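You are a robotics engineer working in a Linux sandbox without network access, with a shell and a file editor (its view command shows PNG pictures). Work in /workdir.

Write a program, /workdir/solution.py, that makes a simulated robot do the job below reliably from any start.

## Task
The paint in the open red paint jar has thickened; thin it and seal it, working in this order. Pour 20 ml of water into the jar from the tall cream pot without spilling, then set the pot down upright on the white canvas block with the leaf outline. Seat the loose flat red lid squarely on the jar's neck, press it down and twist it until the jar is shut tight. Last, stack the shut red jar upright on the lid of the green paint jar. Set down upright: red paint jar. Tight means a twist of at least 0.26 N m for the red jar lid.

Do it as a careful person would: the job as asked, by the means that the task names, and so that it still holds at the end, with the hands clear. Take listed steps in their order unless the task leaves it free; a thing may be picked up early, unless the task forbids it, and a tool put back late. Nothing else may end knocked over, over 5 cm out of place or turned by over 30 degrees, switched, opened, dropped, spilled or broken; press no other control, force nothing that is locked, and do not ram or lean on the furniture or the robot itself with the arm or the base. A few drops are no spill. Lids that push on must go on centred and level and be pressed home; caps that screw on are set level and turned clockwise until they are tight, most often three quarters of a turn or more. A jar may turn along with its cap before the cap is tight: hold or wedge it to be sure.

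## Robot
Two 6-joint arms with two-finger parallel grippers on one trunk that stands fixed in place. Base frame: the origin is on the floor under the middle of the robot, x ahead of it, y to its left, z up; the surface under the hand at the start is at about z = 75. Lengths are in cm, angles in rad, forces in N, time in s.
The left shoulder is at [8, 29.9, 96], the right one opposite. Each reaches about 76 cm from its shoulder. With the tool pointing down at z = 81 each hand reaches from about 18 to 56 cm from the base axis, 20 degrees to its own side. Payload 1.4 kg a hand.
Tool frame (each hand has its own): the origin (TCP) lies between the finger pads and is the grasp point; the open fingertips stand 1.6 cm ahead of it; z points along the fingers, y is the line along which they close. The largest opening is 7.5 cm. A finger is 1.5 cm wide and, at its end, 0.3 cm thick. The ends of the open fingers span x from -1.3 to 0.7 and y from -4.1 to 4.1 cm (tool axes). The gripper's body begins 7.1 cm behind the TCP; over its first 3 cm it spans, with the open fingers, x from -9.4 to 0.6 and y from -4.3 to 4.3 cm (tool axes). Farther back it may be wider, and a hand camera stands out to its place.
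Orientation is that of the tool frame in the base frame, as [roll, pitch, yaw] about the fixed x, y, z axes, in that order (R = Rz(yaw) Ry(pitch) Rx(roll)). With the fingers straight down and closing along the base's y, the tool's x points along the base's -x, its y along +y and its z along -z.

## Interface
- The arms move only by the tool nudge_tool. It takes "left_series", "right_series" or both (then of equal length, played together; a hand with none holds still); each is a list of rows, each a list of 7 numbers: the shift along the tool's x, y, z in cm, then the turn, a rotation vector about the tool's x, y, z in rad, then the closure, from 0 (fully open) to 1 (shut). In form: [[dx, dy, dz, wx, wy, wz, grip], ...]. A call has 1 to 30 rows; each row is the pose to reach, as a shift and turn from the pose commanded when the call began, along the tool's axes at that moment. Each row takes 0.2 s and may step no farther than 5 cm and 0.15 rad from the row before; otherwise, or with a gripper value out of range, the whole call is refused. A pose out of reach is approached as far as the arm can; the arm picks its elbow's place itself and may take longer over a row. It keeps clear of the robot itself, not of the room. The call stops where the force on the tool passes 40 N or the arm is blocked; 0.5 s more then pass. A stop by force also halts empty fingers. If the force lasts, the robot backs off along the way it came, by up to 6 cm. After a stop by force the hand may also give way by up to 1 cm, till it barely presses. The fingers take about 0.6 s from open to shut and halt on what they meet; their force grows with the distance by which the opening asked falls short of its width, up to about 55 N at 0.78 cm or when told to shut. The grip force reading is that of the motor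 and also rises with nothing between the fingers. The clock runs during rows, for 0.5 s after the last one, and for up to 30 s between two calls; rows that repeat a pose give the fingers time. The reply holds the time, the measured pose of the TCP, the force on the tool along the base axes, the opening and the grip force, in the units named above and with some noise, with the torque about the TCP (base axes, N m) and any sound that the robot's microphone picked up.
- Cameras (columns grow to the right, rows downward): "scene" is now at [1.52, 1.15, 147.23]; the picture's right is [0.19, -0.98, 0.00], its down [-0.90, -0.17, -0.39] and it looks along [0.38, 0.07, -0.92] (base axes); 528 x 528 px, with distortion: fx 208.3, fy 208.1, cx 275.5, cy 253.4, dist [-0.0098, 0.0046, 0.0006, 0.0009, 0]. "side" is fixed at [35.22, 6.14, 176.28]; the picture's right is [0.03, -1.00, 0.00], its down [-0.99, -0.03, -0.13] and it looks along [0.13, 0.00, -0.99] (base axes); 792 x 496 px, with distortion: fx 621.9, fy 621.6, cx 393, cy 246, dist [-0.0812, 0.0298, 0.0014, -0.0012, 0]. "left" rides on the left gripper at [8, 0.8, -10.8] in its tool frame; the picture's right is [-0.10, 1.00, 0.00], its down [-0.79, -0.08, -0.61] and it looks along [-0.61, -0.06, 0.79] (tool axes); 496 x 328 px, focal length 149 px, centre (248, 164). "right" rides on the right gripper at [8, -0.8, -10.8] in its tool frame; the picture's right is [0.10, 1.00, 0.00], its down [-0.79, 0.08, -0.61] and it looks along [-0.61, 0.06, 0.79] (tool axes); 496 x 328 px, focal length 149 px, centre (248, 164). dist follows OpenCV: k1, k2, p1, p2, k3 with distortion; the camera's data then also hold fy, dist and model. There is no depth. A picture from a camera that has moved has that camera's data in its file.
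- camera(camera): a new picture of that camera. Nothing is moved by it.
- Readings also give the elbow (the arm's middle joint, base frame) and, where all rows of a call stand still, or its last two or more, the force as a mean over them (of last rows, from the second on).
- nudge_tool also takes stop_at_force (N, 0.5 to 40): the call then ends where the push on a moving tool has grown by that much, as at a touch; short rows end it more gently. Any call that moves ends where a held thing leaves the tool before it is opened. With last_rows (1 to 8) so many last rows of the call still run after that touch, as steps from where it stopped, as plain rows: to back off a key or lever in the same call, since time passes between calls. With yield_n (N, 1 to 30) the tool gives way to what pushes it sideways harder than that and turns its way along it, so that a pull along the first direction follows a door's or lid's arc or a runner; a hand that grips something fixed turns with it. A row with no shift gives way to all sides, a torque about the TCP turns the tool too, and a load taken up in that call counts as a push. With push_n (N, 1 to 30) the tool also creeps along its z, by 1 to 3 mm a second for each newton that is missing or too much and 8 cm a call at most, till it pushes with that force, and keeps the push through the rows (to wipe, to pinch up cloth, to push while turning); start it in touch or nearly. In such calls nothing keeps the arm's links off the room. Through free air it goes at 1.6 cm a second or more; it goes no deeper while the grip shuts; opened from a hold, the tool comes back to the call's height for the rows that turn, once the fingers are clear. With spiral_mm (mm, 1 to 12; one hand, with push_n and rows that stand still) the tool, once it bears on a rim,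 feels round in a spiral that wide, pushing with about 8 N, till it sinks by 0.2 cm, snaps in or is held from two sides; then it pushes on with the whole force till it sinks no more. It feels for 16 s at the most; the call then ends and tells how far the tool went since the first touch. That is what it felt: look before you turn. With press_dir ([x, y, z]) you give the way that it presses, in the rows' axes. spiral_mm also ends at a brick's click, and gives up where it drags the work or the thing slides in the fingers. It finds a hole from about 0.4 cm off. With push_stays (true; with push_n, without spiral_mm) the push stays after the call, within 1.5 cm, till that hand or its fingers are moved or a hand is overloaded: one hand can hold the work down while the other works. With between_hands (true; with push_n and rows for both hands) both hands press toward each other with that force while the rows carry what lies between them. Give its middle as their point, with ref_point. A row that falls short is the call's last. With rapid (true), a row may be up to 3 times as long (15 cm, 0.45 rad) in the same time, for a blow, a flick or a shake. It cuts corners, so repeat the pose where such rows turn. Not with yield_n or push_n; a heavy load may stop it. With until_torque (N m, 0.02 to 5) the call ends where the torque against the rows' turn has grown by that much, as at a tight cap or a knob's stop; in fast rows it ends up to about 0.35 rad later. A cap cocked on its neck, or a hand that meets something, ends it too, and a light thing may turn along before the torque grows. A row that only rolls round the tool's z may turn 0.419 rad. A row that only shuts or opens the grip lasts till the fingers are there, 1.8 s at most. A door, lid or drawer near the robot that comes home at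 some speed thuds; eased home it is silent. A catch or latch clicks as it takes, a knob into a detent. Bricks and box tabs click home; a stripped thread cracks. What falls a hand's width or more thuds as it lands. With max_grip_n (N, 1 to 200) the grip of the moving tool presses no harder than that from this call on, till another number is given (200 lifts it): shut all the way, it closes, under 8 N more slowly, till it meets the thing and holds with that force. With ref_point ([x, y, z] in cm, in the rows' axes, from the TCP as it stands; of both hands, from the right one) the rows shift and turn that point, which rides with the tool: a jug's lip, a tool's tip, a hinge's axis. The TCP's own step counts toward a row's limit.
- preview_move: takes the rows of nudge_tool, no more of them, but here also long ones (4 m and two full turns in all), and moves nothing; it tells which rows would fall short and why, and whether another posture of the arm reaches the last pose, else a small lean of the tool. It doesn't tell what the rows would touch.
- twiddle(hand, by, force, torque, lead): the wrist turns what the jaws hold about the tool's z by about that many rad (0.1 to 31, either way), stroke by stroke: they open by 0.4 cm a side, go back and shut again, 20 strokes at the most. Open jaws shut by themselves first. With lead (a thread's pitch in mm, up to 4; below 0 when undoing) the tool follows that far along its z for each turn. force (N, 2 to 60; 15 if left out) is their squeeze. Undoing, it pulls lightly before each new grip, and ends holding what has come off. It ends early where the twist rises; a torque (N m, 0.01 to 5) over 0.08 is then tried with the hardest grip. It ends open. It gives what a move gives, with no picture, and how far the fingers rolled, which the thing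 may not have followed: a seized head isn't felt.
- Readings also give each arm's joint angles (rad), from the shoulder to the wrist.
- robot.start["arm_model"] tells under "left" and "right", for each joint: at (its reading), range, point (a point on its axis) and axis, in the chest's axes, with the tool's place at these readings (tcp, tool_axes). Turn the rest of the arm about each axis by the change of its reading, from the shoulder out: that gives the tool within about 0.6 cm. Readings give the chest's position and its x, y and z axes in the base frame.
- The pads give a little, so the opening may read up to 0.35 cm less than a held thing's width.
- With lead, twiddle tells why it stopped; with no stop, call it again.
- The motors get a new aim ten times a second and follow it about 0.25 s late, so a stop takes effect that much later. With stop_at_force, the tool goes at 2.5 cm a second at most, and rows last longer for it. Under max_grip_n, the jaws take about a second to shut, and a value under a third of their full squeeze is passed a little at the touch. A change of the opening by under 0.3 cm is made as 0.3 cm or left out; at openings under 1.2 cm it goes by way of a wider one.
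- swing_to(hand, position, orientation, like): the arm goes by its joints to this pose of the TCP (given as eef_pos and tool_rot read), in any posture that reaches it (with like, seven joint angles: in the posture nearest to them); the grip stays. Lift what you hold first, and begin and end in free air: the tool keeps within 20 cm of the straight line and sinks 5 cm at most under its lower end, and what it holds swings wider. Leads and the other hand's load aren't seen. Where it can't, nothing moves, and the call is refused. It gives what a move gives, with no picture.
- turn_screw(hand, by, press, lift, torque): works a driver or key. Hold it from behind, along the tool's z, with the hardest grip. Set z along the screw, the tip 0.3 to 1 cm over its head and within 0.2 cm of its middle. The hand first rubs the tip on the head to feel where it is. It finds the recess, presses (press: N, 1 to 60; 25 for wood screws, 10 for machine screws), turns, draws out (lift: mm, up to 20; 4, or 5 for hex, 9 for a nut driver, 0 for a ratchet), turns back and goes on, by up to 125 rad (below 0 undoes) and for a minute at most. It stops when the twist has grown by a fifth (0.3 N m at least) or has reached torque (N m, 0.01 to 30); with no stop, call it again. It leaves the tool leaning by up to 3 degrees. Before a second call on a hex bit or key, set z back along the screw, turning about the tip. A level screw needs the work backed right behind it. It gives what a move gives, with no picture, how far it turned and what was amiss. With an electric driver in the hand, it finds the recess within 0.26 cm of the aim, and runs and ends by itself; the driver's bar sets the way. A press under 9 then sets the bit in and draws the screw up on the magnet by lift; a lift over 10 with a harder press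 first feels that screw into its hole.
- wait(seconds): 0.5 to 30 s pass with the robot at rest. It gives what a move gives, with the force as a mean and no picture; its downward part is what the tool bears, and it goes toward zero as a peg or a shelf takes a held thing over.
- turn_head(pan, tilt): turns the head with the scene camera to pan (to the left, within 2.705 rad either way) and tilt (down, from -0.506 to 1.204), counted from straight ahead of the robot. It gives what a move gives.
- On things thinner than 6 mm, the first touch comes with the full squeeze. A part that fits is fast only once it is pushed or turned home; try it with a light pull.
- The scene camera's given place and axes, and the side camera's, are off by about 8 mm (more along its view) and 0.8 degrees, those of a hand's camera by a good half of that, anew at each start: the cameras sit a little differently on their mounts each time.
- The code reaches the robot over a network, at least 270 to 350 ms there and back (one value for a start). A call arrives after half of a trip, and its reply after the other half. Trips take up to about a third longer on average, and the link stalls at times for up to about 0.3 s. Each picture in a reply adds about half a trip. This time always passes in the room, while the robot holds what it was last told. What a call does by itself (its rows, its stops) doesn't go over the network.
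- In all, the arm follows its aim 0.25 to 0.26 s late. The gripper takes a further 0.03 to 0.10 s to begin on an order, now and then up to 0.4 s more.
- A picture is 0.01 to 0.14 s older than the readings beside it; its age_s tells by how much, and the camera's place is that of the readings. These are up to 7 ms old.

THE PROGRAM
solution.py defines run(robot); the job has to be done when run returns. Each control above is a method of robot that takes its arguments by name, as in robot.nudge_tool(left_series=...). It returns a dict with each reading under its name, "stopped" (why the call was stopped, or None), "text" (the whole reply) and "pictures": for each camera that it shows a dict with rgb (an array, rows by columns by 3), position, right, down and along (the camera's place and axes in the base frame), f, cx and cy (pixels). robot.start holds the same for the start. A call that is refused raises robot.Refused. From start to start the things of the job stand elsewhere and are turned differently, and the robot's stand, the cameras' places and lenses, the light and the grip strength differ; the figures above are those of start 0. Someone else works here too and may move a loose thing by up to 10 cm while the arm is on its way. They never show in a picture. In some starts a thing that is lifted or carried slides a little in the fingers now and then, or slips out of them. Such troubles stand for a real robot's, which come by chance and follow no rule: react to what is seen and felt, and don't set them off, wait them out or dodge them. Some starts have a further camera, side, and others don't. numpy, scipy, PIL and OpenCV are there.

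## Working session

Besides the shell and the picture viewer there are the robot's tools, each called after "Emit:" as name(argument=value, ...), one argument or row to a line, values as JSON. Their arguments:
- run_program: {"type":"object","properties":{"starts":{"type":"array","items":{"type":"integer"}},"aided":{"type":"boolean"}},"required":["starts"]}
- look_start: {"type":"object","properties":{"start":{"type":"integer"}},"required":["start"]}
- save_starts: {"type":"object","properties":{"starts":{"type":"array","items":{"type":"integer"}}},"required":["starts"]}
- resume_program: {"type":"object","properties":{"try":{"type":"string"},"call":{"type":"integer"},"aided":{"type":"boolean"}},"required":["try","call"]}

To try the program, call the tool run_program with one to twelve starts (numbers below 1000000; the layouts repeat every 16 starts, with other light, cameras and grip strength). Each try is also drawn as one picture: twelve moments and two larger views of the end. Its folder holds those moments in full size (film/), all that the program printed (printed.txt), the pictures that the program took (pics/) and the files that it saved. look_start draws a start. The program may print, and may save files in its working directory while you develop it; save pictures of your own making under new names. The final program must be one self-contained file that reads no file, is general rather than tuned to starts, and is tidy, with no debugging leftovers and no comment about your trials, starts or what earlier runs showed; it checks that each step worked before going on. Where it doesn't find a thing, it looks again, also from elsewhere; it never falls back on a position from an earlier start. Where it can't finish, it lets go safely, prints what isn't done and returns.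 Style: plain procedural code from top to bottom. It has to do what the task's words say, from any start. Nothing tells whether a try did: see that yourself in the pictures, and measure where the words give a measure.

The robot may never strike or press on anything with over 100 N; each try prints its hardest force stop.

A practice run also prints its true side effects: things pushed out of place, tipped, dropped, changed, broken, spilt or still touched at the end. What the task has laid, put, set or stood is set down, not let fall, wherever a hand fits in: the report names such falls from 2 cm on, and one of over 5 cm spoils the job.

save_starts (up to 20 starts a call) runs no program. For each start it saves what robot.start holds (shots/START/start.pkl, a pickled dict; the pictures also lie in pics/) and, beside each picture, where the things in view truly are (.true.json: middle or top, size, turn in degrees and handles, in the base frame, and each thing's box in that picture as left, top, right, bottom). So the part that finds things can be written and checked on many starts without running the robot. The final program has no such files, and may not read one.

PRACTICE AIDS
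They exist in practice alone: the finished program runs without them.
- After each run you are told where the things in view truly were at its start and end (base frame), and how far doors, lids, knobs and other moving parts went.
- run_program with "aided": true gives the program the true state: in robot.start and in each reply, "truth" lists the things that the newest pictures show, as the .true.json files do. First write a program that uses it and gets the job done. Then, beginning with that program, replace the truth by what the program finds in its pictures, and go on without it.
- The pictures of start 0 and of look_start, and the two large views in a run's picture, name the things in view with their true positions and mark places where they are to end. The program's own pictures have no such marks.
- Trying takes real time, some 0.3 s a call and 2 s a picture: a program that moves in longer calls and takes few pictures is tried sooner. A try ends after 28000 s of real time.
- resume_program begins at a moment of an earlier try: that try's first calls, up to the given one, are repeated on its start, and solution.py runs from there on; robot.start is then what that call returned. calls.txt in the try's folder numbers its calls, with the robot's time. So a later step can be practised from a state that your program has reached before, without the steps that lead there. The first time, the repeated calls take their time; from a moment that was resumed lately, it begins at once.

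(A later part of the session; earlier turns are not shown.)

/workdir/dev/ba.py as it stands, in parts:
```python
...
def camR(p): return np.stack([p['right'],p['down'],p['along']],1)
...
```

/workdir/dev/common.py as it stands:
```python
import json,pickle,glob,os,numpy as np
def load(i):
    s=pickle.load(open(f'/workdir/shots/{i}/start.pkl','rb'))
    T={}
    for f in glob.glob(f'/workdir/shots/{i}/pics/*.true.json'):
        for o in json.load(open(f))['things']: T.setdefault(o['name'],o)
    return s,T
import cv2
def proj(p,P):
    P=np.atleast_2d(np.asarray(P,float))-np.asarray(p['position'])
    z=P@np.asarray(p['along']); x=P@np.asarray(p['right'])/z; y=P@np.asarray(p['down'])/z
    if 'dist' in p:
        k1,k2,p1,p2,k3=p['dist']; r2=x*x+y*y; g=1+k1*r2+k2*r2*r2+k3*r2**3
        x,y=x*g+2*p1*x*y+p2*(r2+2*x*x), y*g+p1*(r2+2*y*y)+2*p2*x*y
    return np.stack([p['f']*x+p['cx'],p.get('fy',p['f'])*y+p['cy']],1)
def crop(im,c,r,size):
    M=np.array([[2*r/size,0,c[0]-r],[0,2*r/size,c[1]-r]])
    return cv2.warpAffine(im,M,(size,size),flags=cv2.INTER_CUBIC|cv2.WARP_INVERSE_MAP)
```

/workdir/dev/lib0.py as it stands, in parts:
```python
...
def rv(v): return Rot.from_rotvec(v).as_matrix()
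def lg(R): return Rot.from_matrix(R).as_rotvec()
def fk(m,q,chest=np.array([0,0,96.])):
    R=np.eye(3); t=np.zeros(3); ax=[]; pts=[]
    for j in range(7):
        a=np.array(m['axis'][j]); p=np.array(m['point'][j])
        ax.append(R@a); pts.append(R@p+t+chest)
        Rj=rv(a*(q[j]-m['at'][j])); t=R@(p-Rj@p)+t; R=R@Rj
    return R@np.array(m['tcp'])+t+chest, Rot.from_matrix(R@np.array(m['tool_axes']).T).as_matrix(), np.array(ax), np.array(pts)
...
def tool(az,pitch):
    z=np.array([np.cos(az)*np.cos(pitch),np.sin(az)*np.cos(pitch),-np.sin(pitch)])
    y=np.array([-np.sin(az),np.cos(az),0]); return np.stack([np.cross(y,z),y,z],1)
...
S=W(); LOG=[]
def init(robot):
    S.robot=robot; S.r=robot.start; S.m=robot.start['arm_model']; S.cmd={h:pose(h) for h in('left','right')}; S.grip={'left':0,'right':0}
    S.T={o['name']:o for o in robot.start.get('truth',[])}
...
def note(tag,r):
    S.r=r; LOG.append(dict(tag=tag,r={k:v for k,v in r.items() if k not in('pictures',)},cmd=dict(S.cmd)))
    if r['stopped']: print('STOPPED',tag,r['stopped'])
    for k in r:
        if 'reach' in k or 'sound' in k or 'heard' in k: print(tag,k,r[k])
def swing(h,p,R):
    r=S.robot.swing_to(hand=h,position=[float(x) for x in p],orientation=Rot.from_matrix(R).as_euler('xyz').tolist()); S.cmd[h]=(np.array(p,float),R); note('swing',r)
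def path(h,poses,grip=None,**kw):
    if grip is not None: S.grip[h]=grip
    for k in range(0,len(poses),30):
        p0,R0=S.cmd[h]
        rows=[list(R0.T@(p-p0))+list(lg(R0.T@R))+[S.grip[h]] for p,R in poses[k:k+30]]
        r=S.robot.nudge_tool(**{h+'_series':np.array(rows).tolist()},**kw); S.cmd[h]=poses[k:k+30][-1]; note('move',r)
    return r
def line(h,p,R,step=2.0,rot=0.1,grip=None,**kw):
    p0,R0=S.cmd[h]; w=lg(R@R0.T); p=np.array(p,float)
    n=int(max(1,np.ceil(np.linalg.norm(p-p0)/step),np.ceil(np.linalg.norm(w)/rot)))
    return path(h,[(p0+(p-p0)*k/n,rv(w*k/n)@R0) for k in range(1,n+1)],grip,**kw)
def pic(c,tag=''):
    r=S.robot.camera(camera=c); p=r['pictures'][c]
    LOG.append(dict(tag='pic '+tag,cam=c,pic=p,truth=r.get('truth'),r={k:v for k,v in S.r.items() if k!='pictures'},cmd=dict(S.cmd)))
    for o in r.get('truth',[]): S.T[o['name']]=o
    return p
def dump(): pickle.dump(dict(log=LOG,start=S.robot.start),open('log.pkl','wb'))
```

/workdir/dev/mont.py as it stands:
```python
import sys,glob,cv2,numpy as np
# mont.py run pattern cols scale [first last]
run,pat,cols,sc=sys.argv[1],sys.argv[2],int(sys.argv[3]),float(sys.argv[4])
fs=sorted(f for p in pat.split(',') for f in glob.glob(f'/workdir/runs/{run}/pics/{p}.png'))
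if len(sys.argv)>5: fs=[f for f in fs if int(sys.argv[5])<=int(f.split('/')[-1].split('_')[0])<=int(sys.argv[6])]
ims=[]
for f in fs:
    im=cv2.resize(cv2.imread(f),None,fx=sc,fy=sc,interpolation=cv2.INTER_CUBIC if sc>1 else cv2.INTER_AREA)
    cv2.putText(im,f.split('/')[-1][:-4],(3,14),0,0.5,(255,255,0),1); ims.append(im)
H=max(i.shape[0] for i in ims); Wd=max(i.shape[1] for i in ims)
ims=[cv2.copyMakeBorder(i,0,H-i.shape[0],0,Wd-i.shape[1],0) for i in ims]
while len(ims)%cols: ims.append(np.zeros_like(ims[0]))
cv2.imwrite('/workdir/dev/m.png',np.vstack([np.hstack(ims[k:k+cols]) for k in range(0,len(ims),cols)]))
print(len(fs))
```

View /workdir/dev/m.png

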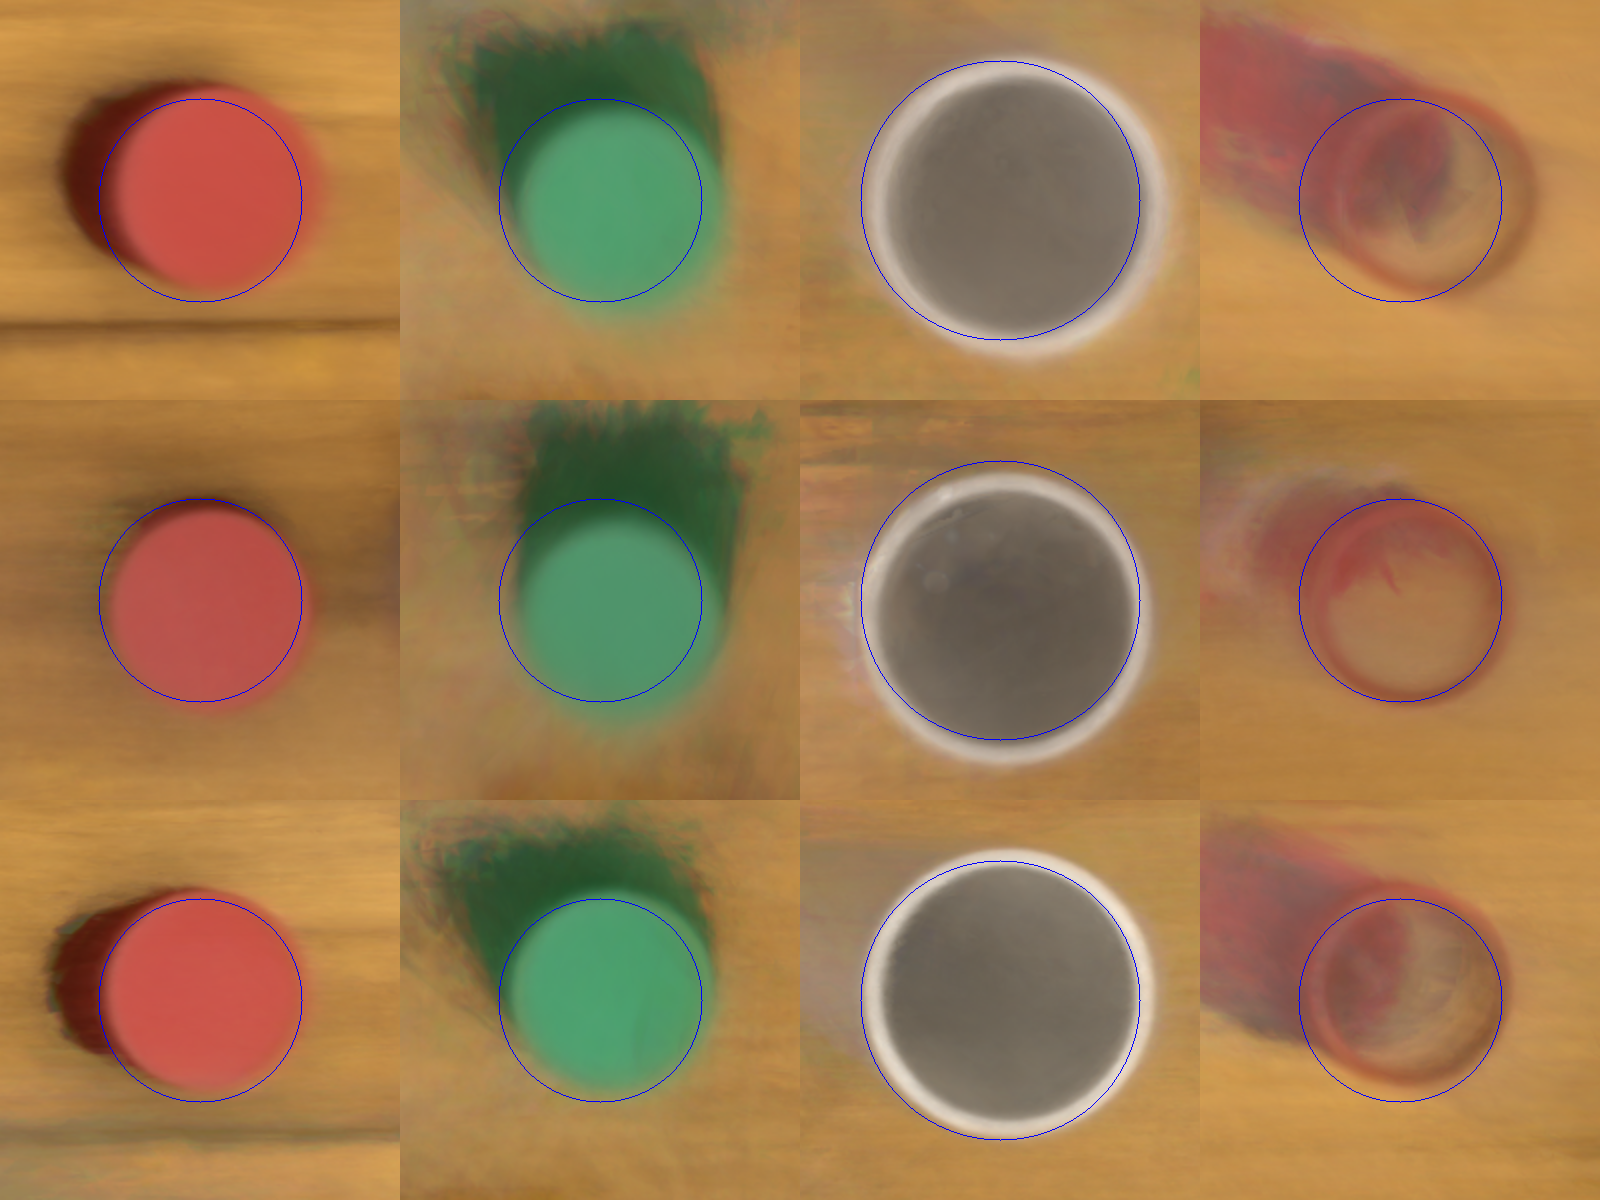

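```bash
cd /workdir/dev; cat > ba3.py <<'E'
from ba import *
np.set_printoptions(precision=2,suppress=True,linewidth=200)
J6=[0,1,3,4,5,6]
def grav(m,q):
    p,R,ax,pts=fk(m,q)
    # crude masses
    ms=[(1.2,(pts[1]+pts[3])/2,1),(0.9,(pts[3]+pts[4])/2,3),(0.4,(pts[4]+pts[5])/2,4),(0.4,pts[6],5),(0.7,p-11*R[:,2]-3*R[:,0],6)]
    return np.array([sum(ax[j]@np.cross((c-pts[j])/100,[0,0,-9.8*mm]) for mm,c,k in ms if k>=j) for j in range(7)])
for run in ['005_start0','005_start5','005_start6']:
    D=pickle.load(open(f'../runs/{run}/log.pkl','rb')); P=[e for e in D['log'] if 'pic' in e][1:]
    C,R=pickle.load(open(f'P_{run}.pkl','rb'))
    for h in('left','right'):
        m=D['start']['arm_model'][h]
        E=[(e,c,r) for e,c,r in zip(P,C,R) if e['cam']==h]
        data=[]
        for e,c,r in E:
            p=np.array(e['r'][h+'_eef_pos']); Rt=Rot.from_euler('xyz',e['r'][h+'_tool_rot']).as_matrix(); q=np.array(e['r'][h+'_joint angles'])
            data.append((q,p,Rt,Rt.T@(e['pic']['position']-p),Rt.T@camR(e['pic']),c,r,grav(m,q),fk(m,q)[:2]))
        cp=np.mean([d[3] for d in data],0); cR=Rot.from_matrix(np.array([d[4] for d in data])).mean().as_matrix()
        if run.endswith('0'): print('mount',cp,np.std([d[3] for d in data],0),'fk err',np.std([d[8][0]-d[1] for d in data],0))
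        def f(x,mode,pr=True):
            out=[]
            for q,p,Rt,_,_,c,r,g,(p0,R0) in data:
                dq=np.zeros(7); dq[J6]=x[:6]
                if mode>=2: dq[J6]+=x[16:22]*g[J6]
                if mode>=3: dq[J6]+=x[22:28]*np.tanh(g[J6]/0.03)
                p1,R1=fk(m,q+dq)[:2]
                pc=p1+R1@(cp+x[6:9]); Rc=R1@rv(x[9:12])@cR
                pc=(pc-[45,0,75])*(1+x[15])+[45,0,75]+np.r_[x[12:15]]
                out.append(np.r_[(pc-c),np.degrees(lg(Rc@r.T))])
            out=np.array(out)
            return np.r_[(out/[.1,.1,.1,.2,.2,.2]).ravel(),x/np.r_[[.05]*6,[.5]*3,[.01]*3,1,1,.3,.02,[.01]*6,[.01]*6]] if pr else out
        for mode in(1,2,3):
            s=least_squares(f,np.zeros(28),args=(mode,),max_nfev=6); x=s.x
            print(run,h,mode,'rms',f(x,mode,False).std(0),'dq',np.degrees(x[:6]),'mount',x[6:9],np.degrees(x[9:12]),'g',x[12:16], *((np.degrees(x[16:22]),np.degrees(x[22:28])) if mode>1 else ()))
E
python3 ba3.py
```

```text
mount [  7.99   0.76 -10.76] [0.09 0.09 0.1 ] fk err [0.02 0.03 0.03]
005_start0 left 1 rms [0.59 0.31 0.46 0.78 1.42 0.19] dq [-0.94 -1.59  2.65 -5.39 -1.57  0.35] mount [-0.84  0.16  1.75] [-0.26 -0.14 -0.07] g [-1.88 -0.31  0.48  0.03]
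005_start0 left 2 rms [0.59 0.32 0.46 0.72 1.34 0.18] dq [-0.94  2.25  2.61 -6.25 -1.69  0.37] mount [-0.84  0.16  1.5 ] [-0.38 -0.29 -0.07] g [-2.25 -0.06  1.35  0.02] [-0.   -0.23 -0.02 -0.98  0.84  0.22] [0. 0. 0. 0. 0. 0.]
005_start0 left 3 rms [0.59 0.32 0.46 0.73 1.33 0.18] dq [-0.93  2.11  2.57 -6.5  -1.69  0.38] mount [-0.82  0.17  1.53] [-0.4  -0.28 -0.08] g [-2.24 -0.07  1.38  0.02] [-0.   -0.23 -0.03 -1.13  0.11 -0.01] [0.   0.08 0.1  0.36 0.15 0.23]
mount [  8.01  -0.82 -10.91] [0.06 0.07 0.06] fk err [0.02 0.02 0.03]
005_start0 right 1 rms [0.08 0.07 0.07 0.34 0.1  0.2 ] dq [ 0.79 -0.02  0.38  2.08  2.26  1.99] mount [-0.19  0.21 -0.18] [-0.6   0.01  0.02] g [ 1.04  0.   -0.15  0.01]
005_start0 right 2 rms [0.08 0.07 0.07 0.32 0.09 0.2 ] dq [ 0.81  0.04 -0.73  2.04  2.24  2.  ] mount [-0.19  0.21 -0.12] [-0.58  0.01  0.02] g [ 1.03 -0.01 -0.1   0.01] [ 0.   -0.01  0.21  0.06 -0.85  0.1 ] [0. 0. 0. 0. 0. 0.]
005_start0 right 3 rms [0.07 0.07 0.07 0.32 0.1  0.2 ] dq [ 0.83  0.05 -0.7   2.    2.22  2.01] mount [-0.19  0.2  -0.12] [-0.57  0.01  0.03] g [ 1.04 -0.02 -0.11  0.01] [-0.   -0.01  0.2  -0.04 -0.32  0.02] [-0.    0.   -0.03  0.12 -0.11  0.05]
005_start5 left 1 rms [0.05 0.07 0.08 0.16 0.14 0.2 ] dq [-0.78  0.25  0.27 -1.43  0.34 -0.3 ] mount [-0.47 -0.21 -0.37] [-0.23 -0.18  0.06] g [-0.64 -0.33 -0.01  0.01]
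005_start5 left 2 rms [0.05 0.06 0.07 0.13 0.11 0.19] dq [-0.78 -0.5  -0.71 -1.27  0.37 -0.3 ] mount [-0.47 -0.22 -0.27] [-0.2  -0.13  0.07] g [-0.58 -0.37 -0.12  0.01] [-0.    0.05  0.2   0.09  0.74  0.12] [0. 0. 0. 0. 0. 0.]
005_start5 left 3 rms [0.05 0.07 0.07 0.12 0.12 0.18] dq [-0.78 -0.49 -0.66 -1.28  0.37 -0.29] mount [-0.46 -0.22 -0.25] [-0.21 -0.13  0.06] g [-0.57 -0.38 -0.11  0.01] [0.   0.04 0.2  0.09 0.2  0.01] [-0.   -0.02 -0.03  0.02  0.11  0.11]
005_start5 right 1 rms [0.1  0.09 0.13 0.22 0.16 0.24] dq [ 0.29 -0.22  0.64  1.15 -1.42  5.6 ] mount [0.49 0.03 0.11] [-0.31 -0.57  0.21] g [ 1.42 -0.75 -0.22  0.  ]
005_start5 right 2 rms [0.09 0.09 0.13 0.22 0.14 0.24] dq [ 0.3   0.09 -1.4   0.98 -1.44  5.61] mount [0.49 0.04 0.24] [-0.27 -0.56  0.21] g [ 1.37 -0.79 -0.06  0.  ] [-0.   -0.03  0.39  0.07 -0.16  0.23] [0. 0. 0. 0. 0. 0.]
005_start5 right 3 rms [0.09 0.09 0.12 0.22 0.14 0.24] dq [ 0.31  0.06 -1.34  0.94 -1.44  5.62] mount [0.51 0.03 0.25] [-0.27 -0.56  0.21] g [ 1.39 -0.78 -0.05  0.  ] [ 0.   -0.03  0.39 -0.03 -0.04  0.03] [-0.    0.   -0.05  0.13 -0.03  0.12]
005_start6 left 1 rms [0.05 0.09 0.08 0.18 0.13 0.21] dq [-0.14  0.44 -0.17  1.11  0.72  0.36] mount [-0.31  0.43  0.04] [ 0.01 -0.11 -0.14] g [-0.04  0.03 -0.11  0.  ]
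005_start6 left 2 rms [0.05 0.09 0.07 0.15 0.1  0.2 ] dq [-0.15 -0.27 -1.24  1.27  0.75  0.35] mount [-0.31  0.42  0.13] [ 0.03 -0.06 -0.14] g [ 0.02 -0.01 -0.22  0.  ] [-0.    0.04  0.22  0.06  0.79  0.16] [0. 0. 0. 0. 0. 0.]
005_start6 left 3 rms [0.05 0.09 0.07 0.12 0.11 0.2 ] dq [-0.15 -0.28 -1.15  1.21  0.74  0.36] mount [-0.3   0.43  0.15] [ 0.02 -0.06 -0.14] g [ 0.03 -0.02 -0.2   0.  ] [0.   0.04 0.21 0.03 0.25 0.01] [ 0.   -0.01 -0.05  0.09  0.11  0.16]
005_start6 right 1 rms [0.07 0.07 0.07 0.21 0.11 0.2 ] dq [ 0.36 -0.35  1.11 -1.51  0.67 -5.31] mount [ 0.47 -0.12 -0.16] [-0.38 -0.41 -0.19] g [-0.24  0.47 -0.04 -0.  ]
005_start6 right 2 rms [0.07 0.08 0.07 0.2  0.09 0.2 ] dq [ 0.38 -0.56  0.46 -1.54  0.66 -5.29] mount [ 0.47 -0.12 -0.08] [-0.36 -0.4  -0.19] g [-0.22  0.47 -0.07 -0.  ] [ 0.    0.01  0.11  0.26 -0.32  0.21] [0. 0. 0. 0. 0. 0.]
005_start6 right 3 rms [0.06 0.08 0.07 0.19 0.09 0.2 ] dq [ 0.39 -0.55  0.48 -1.56  0.65 -5.29] mount [ 0.48 -0.12 -0.08] [-0.35 -0.4  -0.19] g [-0.21  0.47 -0.07 -0.  ] [-0.    0.01  0.11  0.24  0.02  0.02] [-0.   -0.02  0.02  0.05 -0.07  0.11]
```

```bash
cd /workdir/dev; ls ../runs/004_start0/film; python3 -c "
import cv2,numpy as np,glob
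f=sorted(glob.glob('../runs/004_start0/film/*.png')); a=cv2.imread(f[7]); print(a.shape)
b=cv2.imread('../runs/004_start0/pics/012_scene.png')[60:260,100:300]; c=cv2.imread('../runs/004_start0/pics/011_side.png')[130:430,80:380]
s=lambda im:cv2.resize(im,(int(im.shape[1]*560/im.shape[0]),560),interpolation=cv2.INTER_CUBIC)
cv2.imwrite('m.png',np.hstack([s(a),s(b),s(c)]))"
```

```text
00_0s.png
01_0s.png
02_5s.png
03_5s.png
04_11s.png
05_11s.png
06_17s.png
07_17s.png
08_24s.png
09_24s.png
10_24s.png
11_24s.png
(400, 640, 3)
```

View /workdir/dev/m.png

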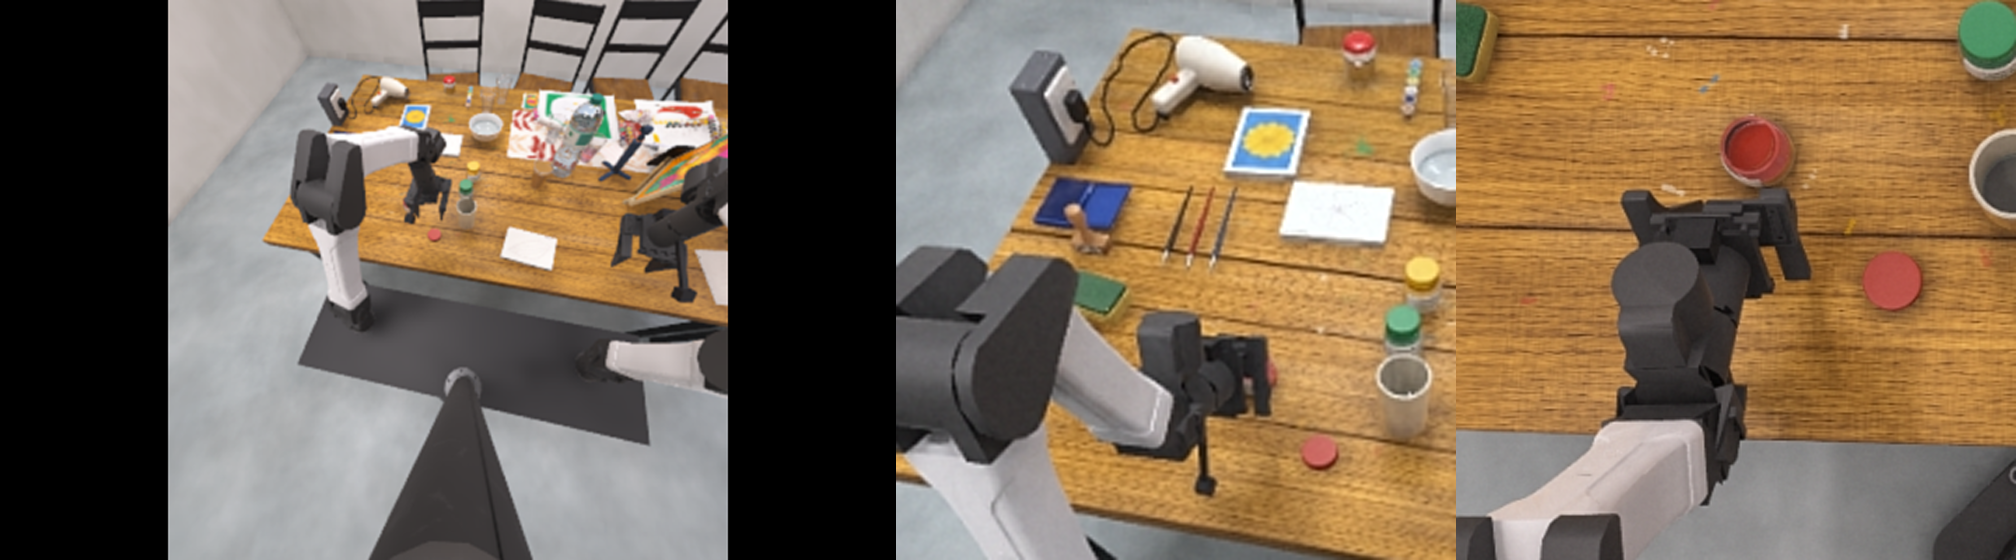

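```bash
cd /workdir/dev; cat > e4.py <<'E'
def run(robot):
    import os
    print(os.getcwd(), os.path.exists('/workdir/dev/lib0.py'))
    init(robot); d=np.radians
    swing('right',[40,-25,100],tool(d(60),d(45)))
    swing('left',[38,-2,96],tool(d(-90),d(38))); 
    for az,pitch in((0,90),(-90,90),(45,90),(100,90)):
        try: swing('right',[38,-14,88],tool(d(az),d(pitch)))
        except robot.Refused as x: print(az,x); continue
        robot.wait(seconds=.5); pic('left')
    for g in(0.33,0.66,1.0):
        line('left',*S.cmd['left'],grip=g); robot.wait(seconds=.5); pic('left'); print(S.r['left_gripper_width'],S.r['left_gripper_force'])
    dump()
E
cat lib0.py e4.py > ../solution.py
cat > o2.py <<'E'
from common import *
res=0.3
X,Y=np.meshgrid(np.arange(85,5,-res),np.arange(65,-65,-res),indexing='ij')
G=np.stack([X,Y,0*X+75],-1).reshape(-1,3)
ims=[]
for i in range(16):
    p=load(i)[0]['pictures']['scene']; uv=proj(p,G).reshape(*X.shape,2).astype(np.float32)
    im=cv2.remap(p['rgb'],uv[...,0],uv[...,1],cv2.INTER_LINEAR)
    for y in(30,-30): cv2.circle(im,(int((65-y)/res),int((85-6)/res)),int(45/res),(0,255,255),1)
    cv2.putText(im,str(i),(3,14),0,0.5,(0,0,255),2); ims.append(im)
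cv2.imwrite('m2.png',np.vstack([np.hstack(ims[k:k+4]) for k in range(0,16,4)])[:,:,::-1])
E
python3 o2.py
```

```text
(no output)
```

Emit:
run_program(
  starts=[0],
)

```text
start 0: the program ran to its end; ended at 24 s after 21 calls; force stops 0; side effects: none; picture: runs/006_start0/film.png
truly, at the start (base frame, cm): brush pot middle [50.1, 9.2, 80.0], turned -2.0 degrees; red paint jar middle [53.0, 31.9, 78.0], turned -171.0 degrees; leaf canvas block middle [42.8, -15.1, 75.8], turned 84.0 degrees; green paint jar middle [63.0, 11.8, 78.0], turned -45.0 degrees; red jar lid middle [42.0, 19.8, 75.7], turned -180.0 degrees; juice cup middle [73.6, -16.0, 79.9], turned 180.0 degrees; water bottle middle [83.2, -25.6, 89.4], turned 158.0 degrees
truly, at the end (base frame, cm): brush pot middle [50.1, 9.2, 80.0], turned -2.0 degrees; red paint jar middle [53.0, 31.9, 78.0], turned -171.0 degrees; leaf canvas block middle [42.8, -15.1, 75.8], turned 84.0 degrees; green paint jar middle [63.0, 11.8, 78.0], turned -45.0 degrees; red jar lid middle [42.0, 19.8, 75.7], turned -180.0 degrees; green jar lid middle [63.0, 11.8, 80.6], turned -45.0 degrees; juice cup middle [73.6, -16.0, 79.9], turned 180.0 degrees; yellow jar lid middle [73.0, 10.6, 80.6], turned -36.0 degrees; yellow paint jar middle [73.0, 10.6, 78.0], turned -36.0 degrees
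/workdir/runs/006_start0 True
100 it found no way there; nothing moved
5.0 0.1
2.6 0.2
0.0 42.8
```

```bash
cd /workdir/dev; cat ../runs/006_start0/printed.txt; python3 mont.py 006_start0 '*left' 4 1 1 100
```

```text
/workdir/runs/006_start0 True
100 it found no way there; nothing moved
5.0 0.1
2.6 0.2
0.0 42.8
6
```

View /workdir/dev/m.png

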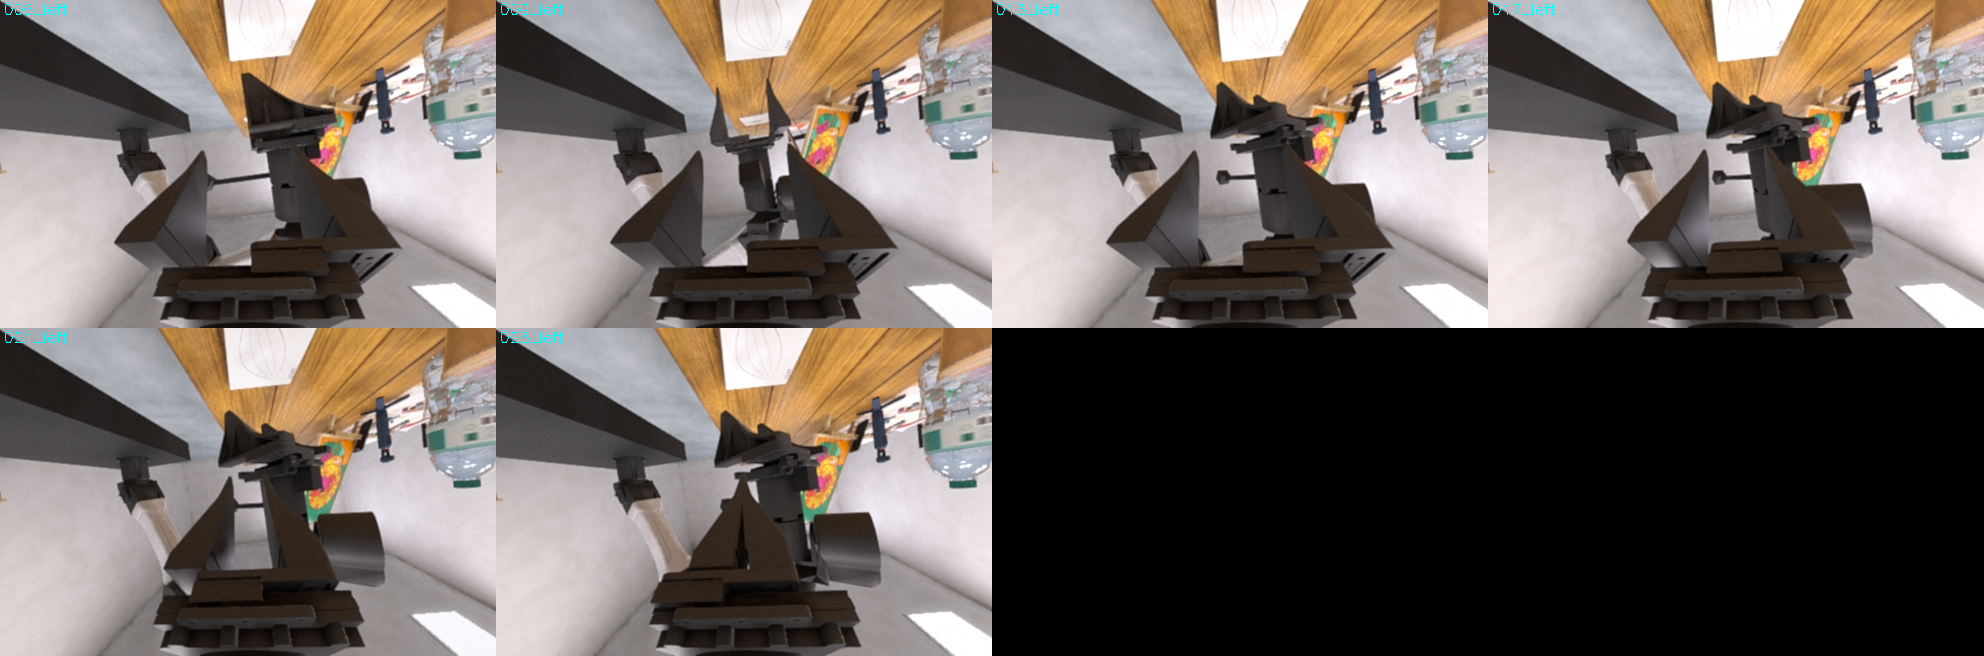

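View /workdir/dev/m2.png

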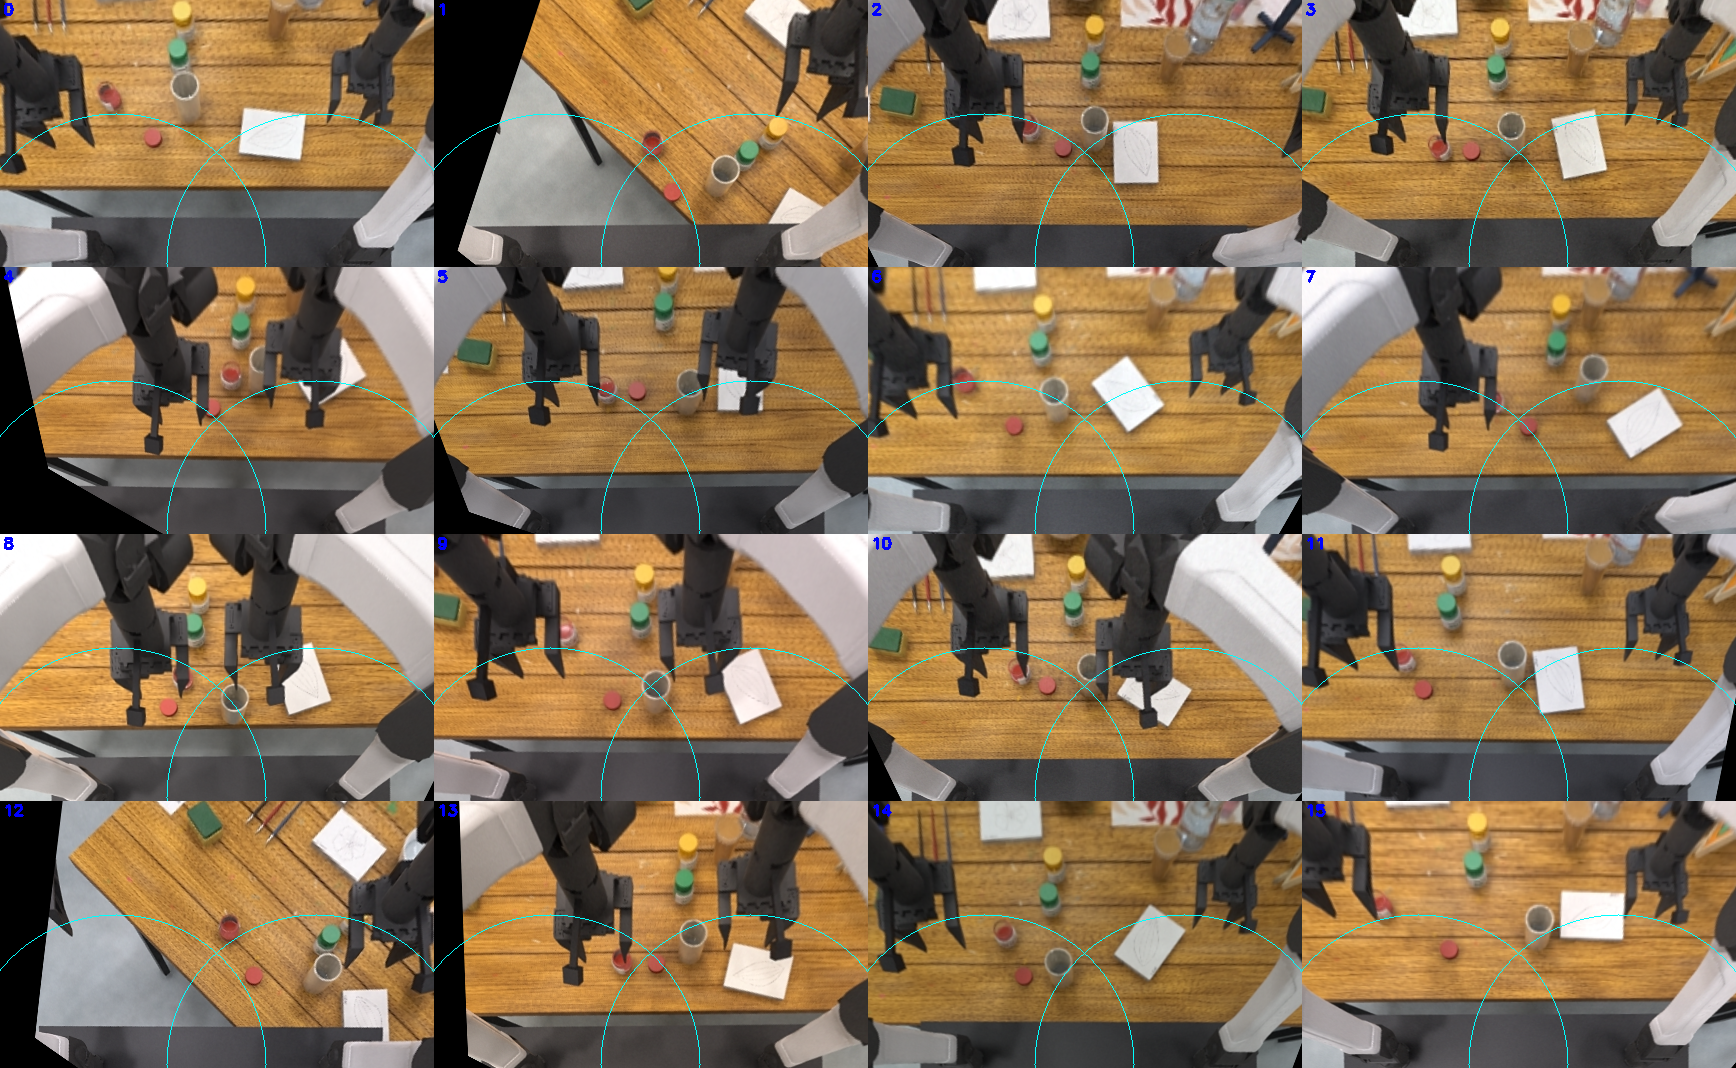

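```bash
cd /workdir/dev
python3 -c "
from common import *
ims=[]
for n,c,r in [('006',(275,140),75),('009',(255,140),75),('006',(248,185),70),('025',(248,185),70)]:
    im=cv2.imread(f'../runs/006_start0/pics/{n}_left.png'); im=(255*(im/255.)**0.6).astype(np.uint8); ims.append(crop(im,c,r,480))
cv2.imwrite('m.png',np.hstack(ims))
ims=[]
for i,cam in [(1,'side'),(12,'side'),(1,'scene')]:
    p=load(i)[0]['pictures'][cam]; im=(255*(p['rgb']/255.)**0.6).astype(np.uint8)[:,:,::-1].copy()
    for z,col in((86,(0,255,0)),(81,(0,0,255))):
        uv=proj(p,[[14,-42,z],[14,42,z],[-6,42,z],[-6,-42,z]]); cv2.polylines(im,[uv.astype(np.int32)],True,col,1)
    ims.append(im[:496])
cv2.imwrite('m2.png',cv2.resize(np.hstack(ims),None,fx=.9,fy=.9,interpolation=cv2.INTER_AREA))
"
```

```text
(no output)
```

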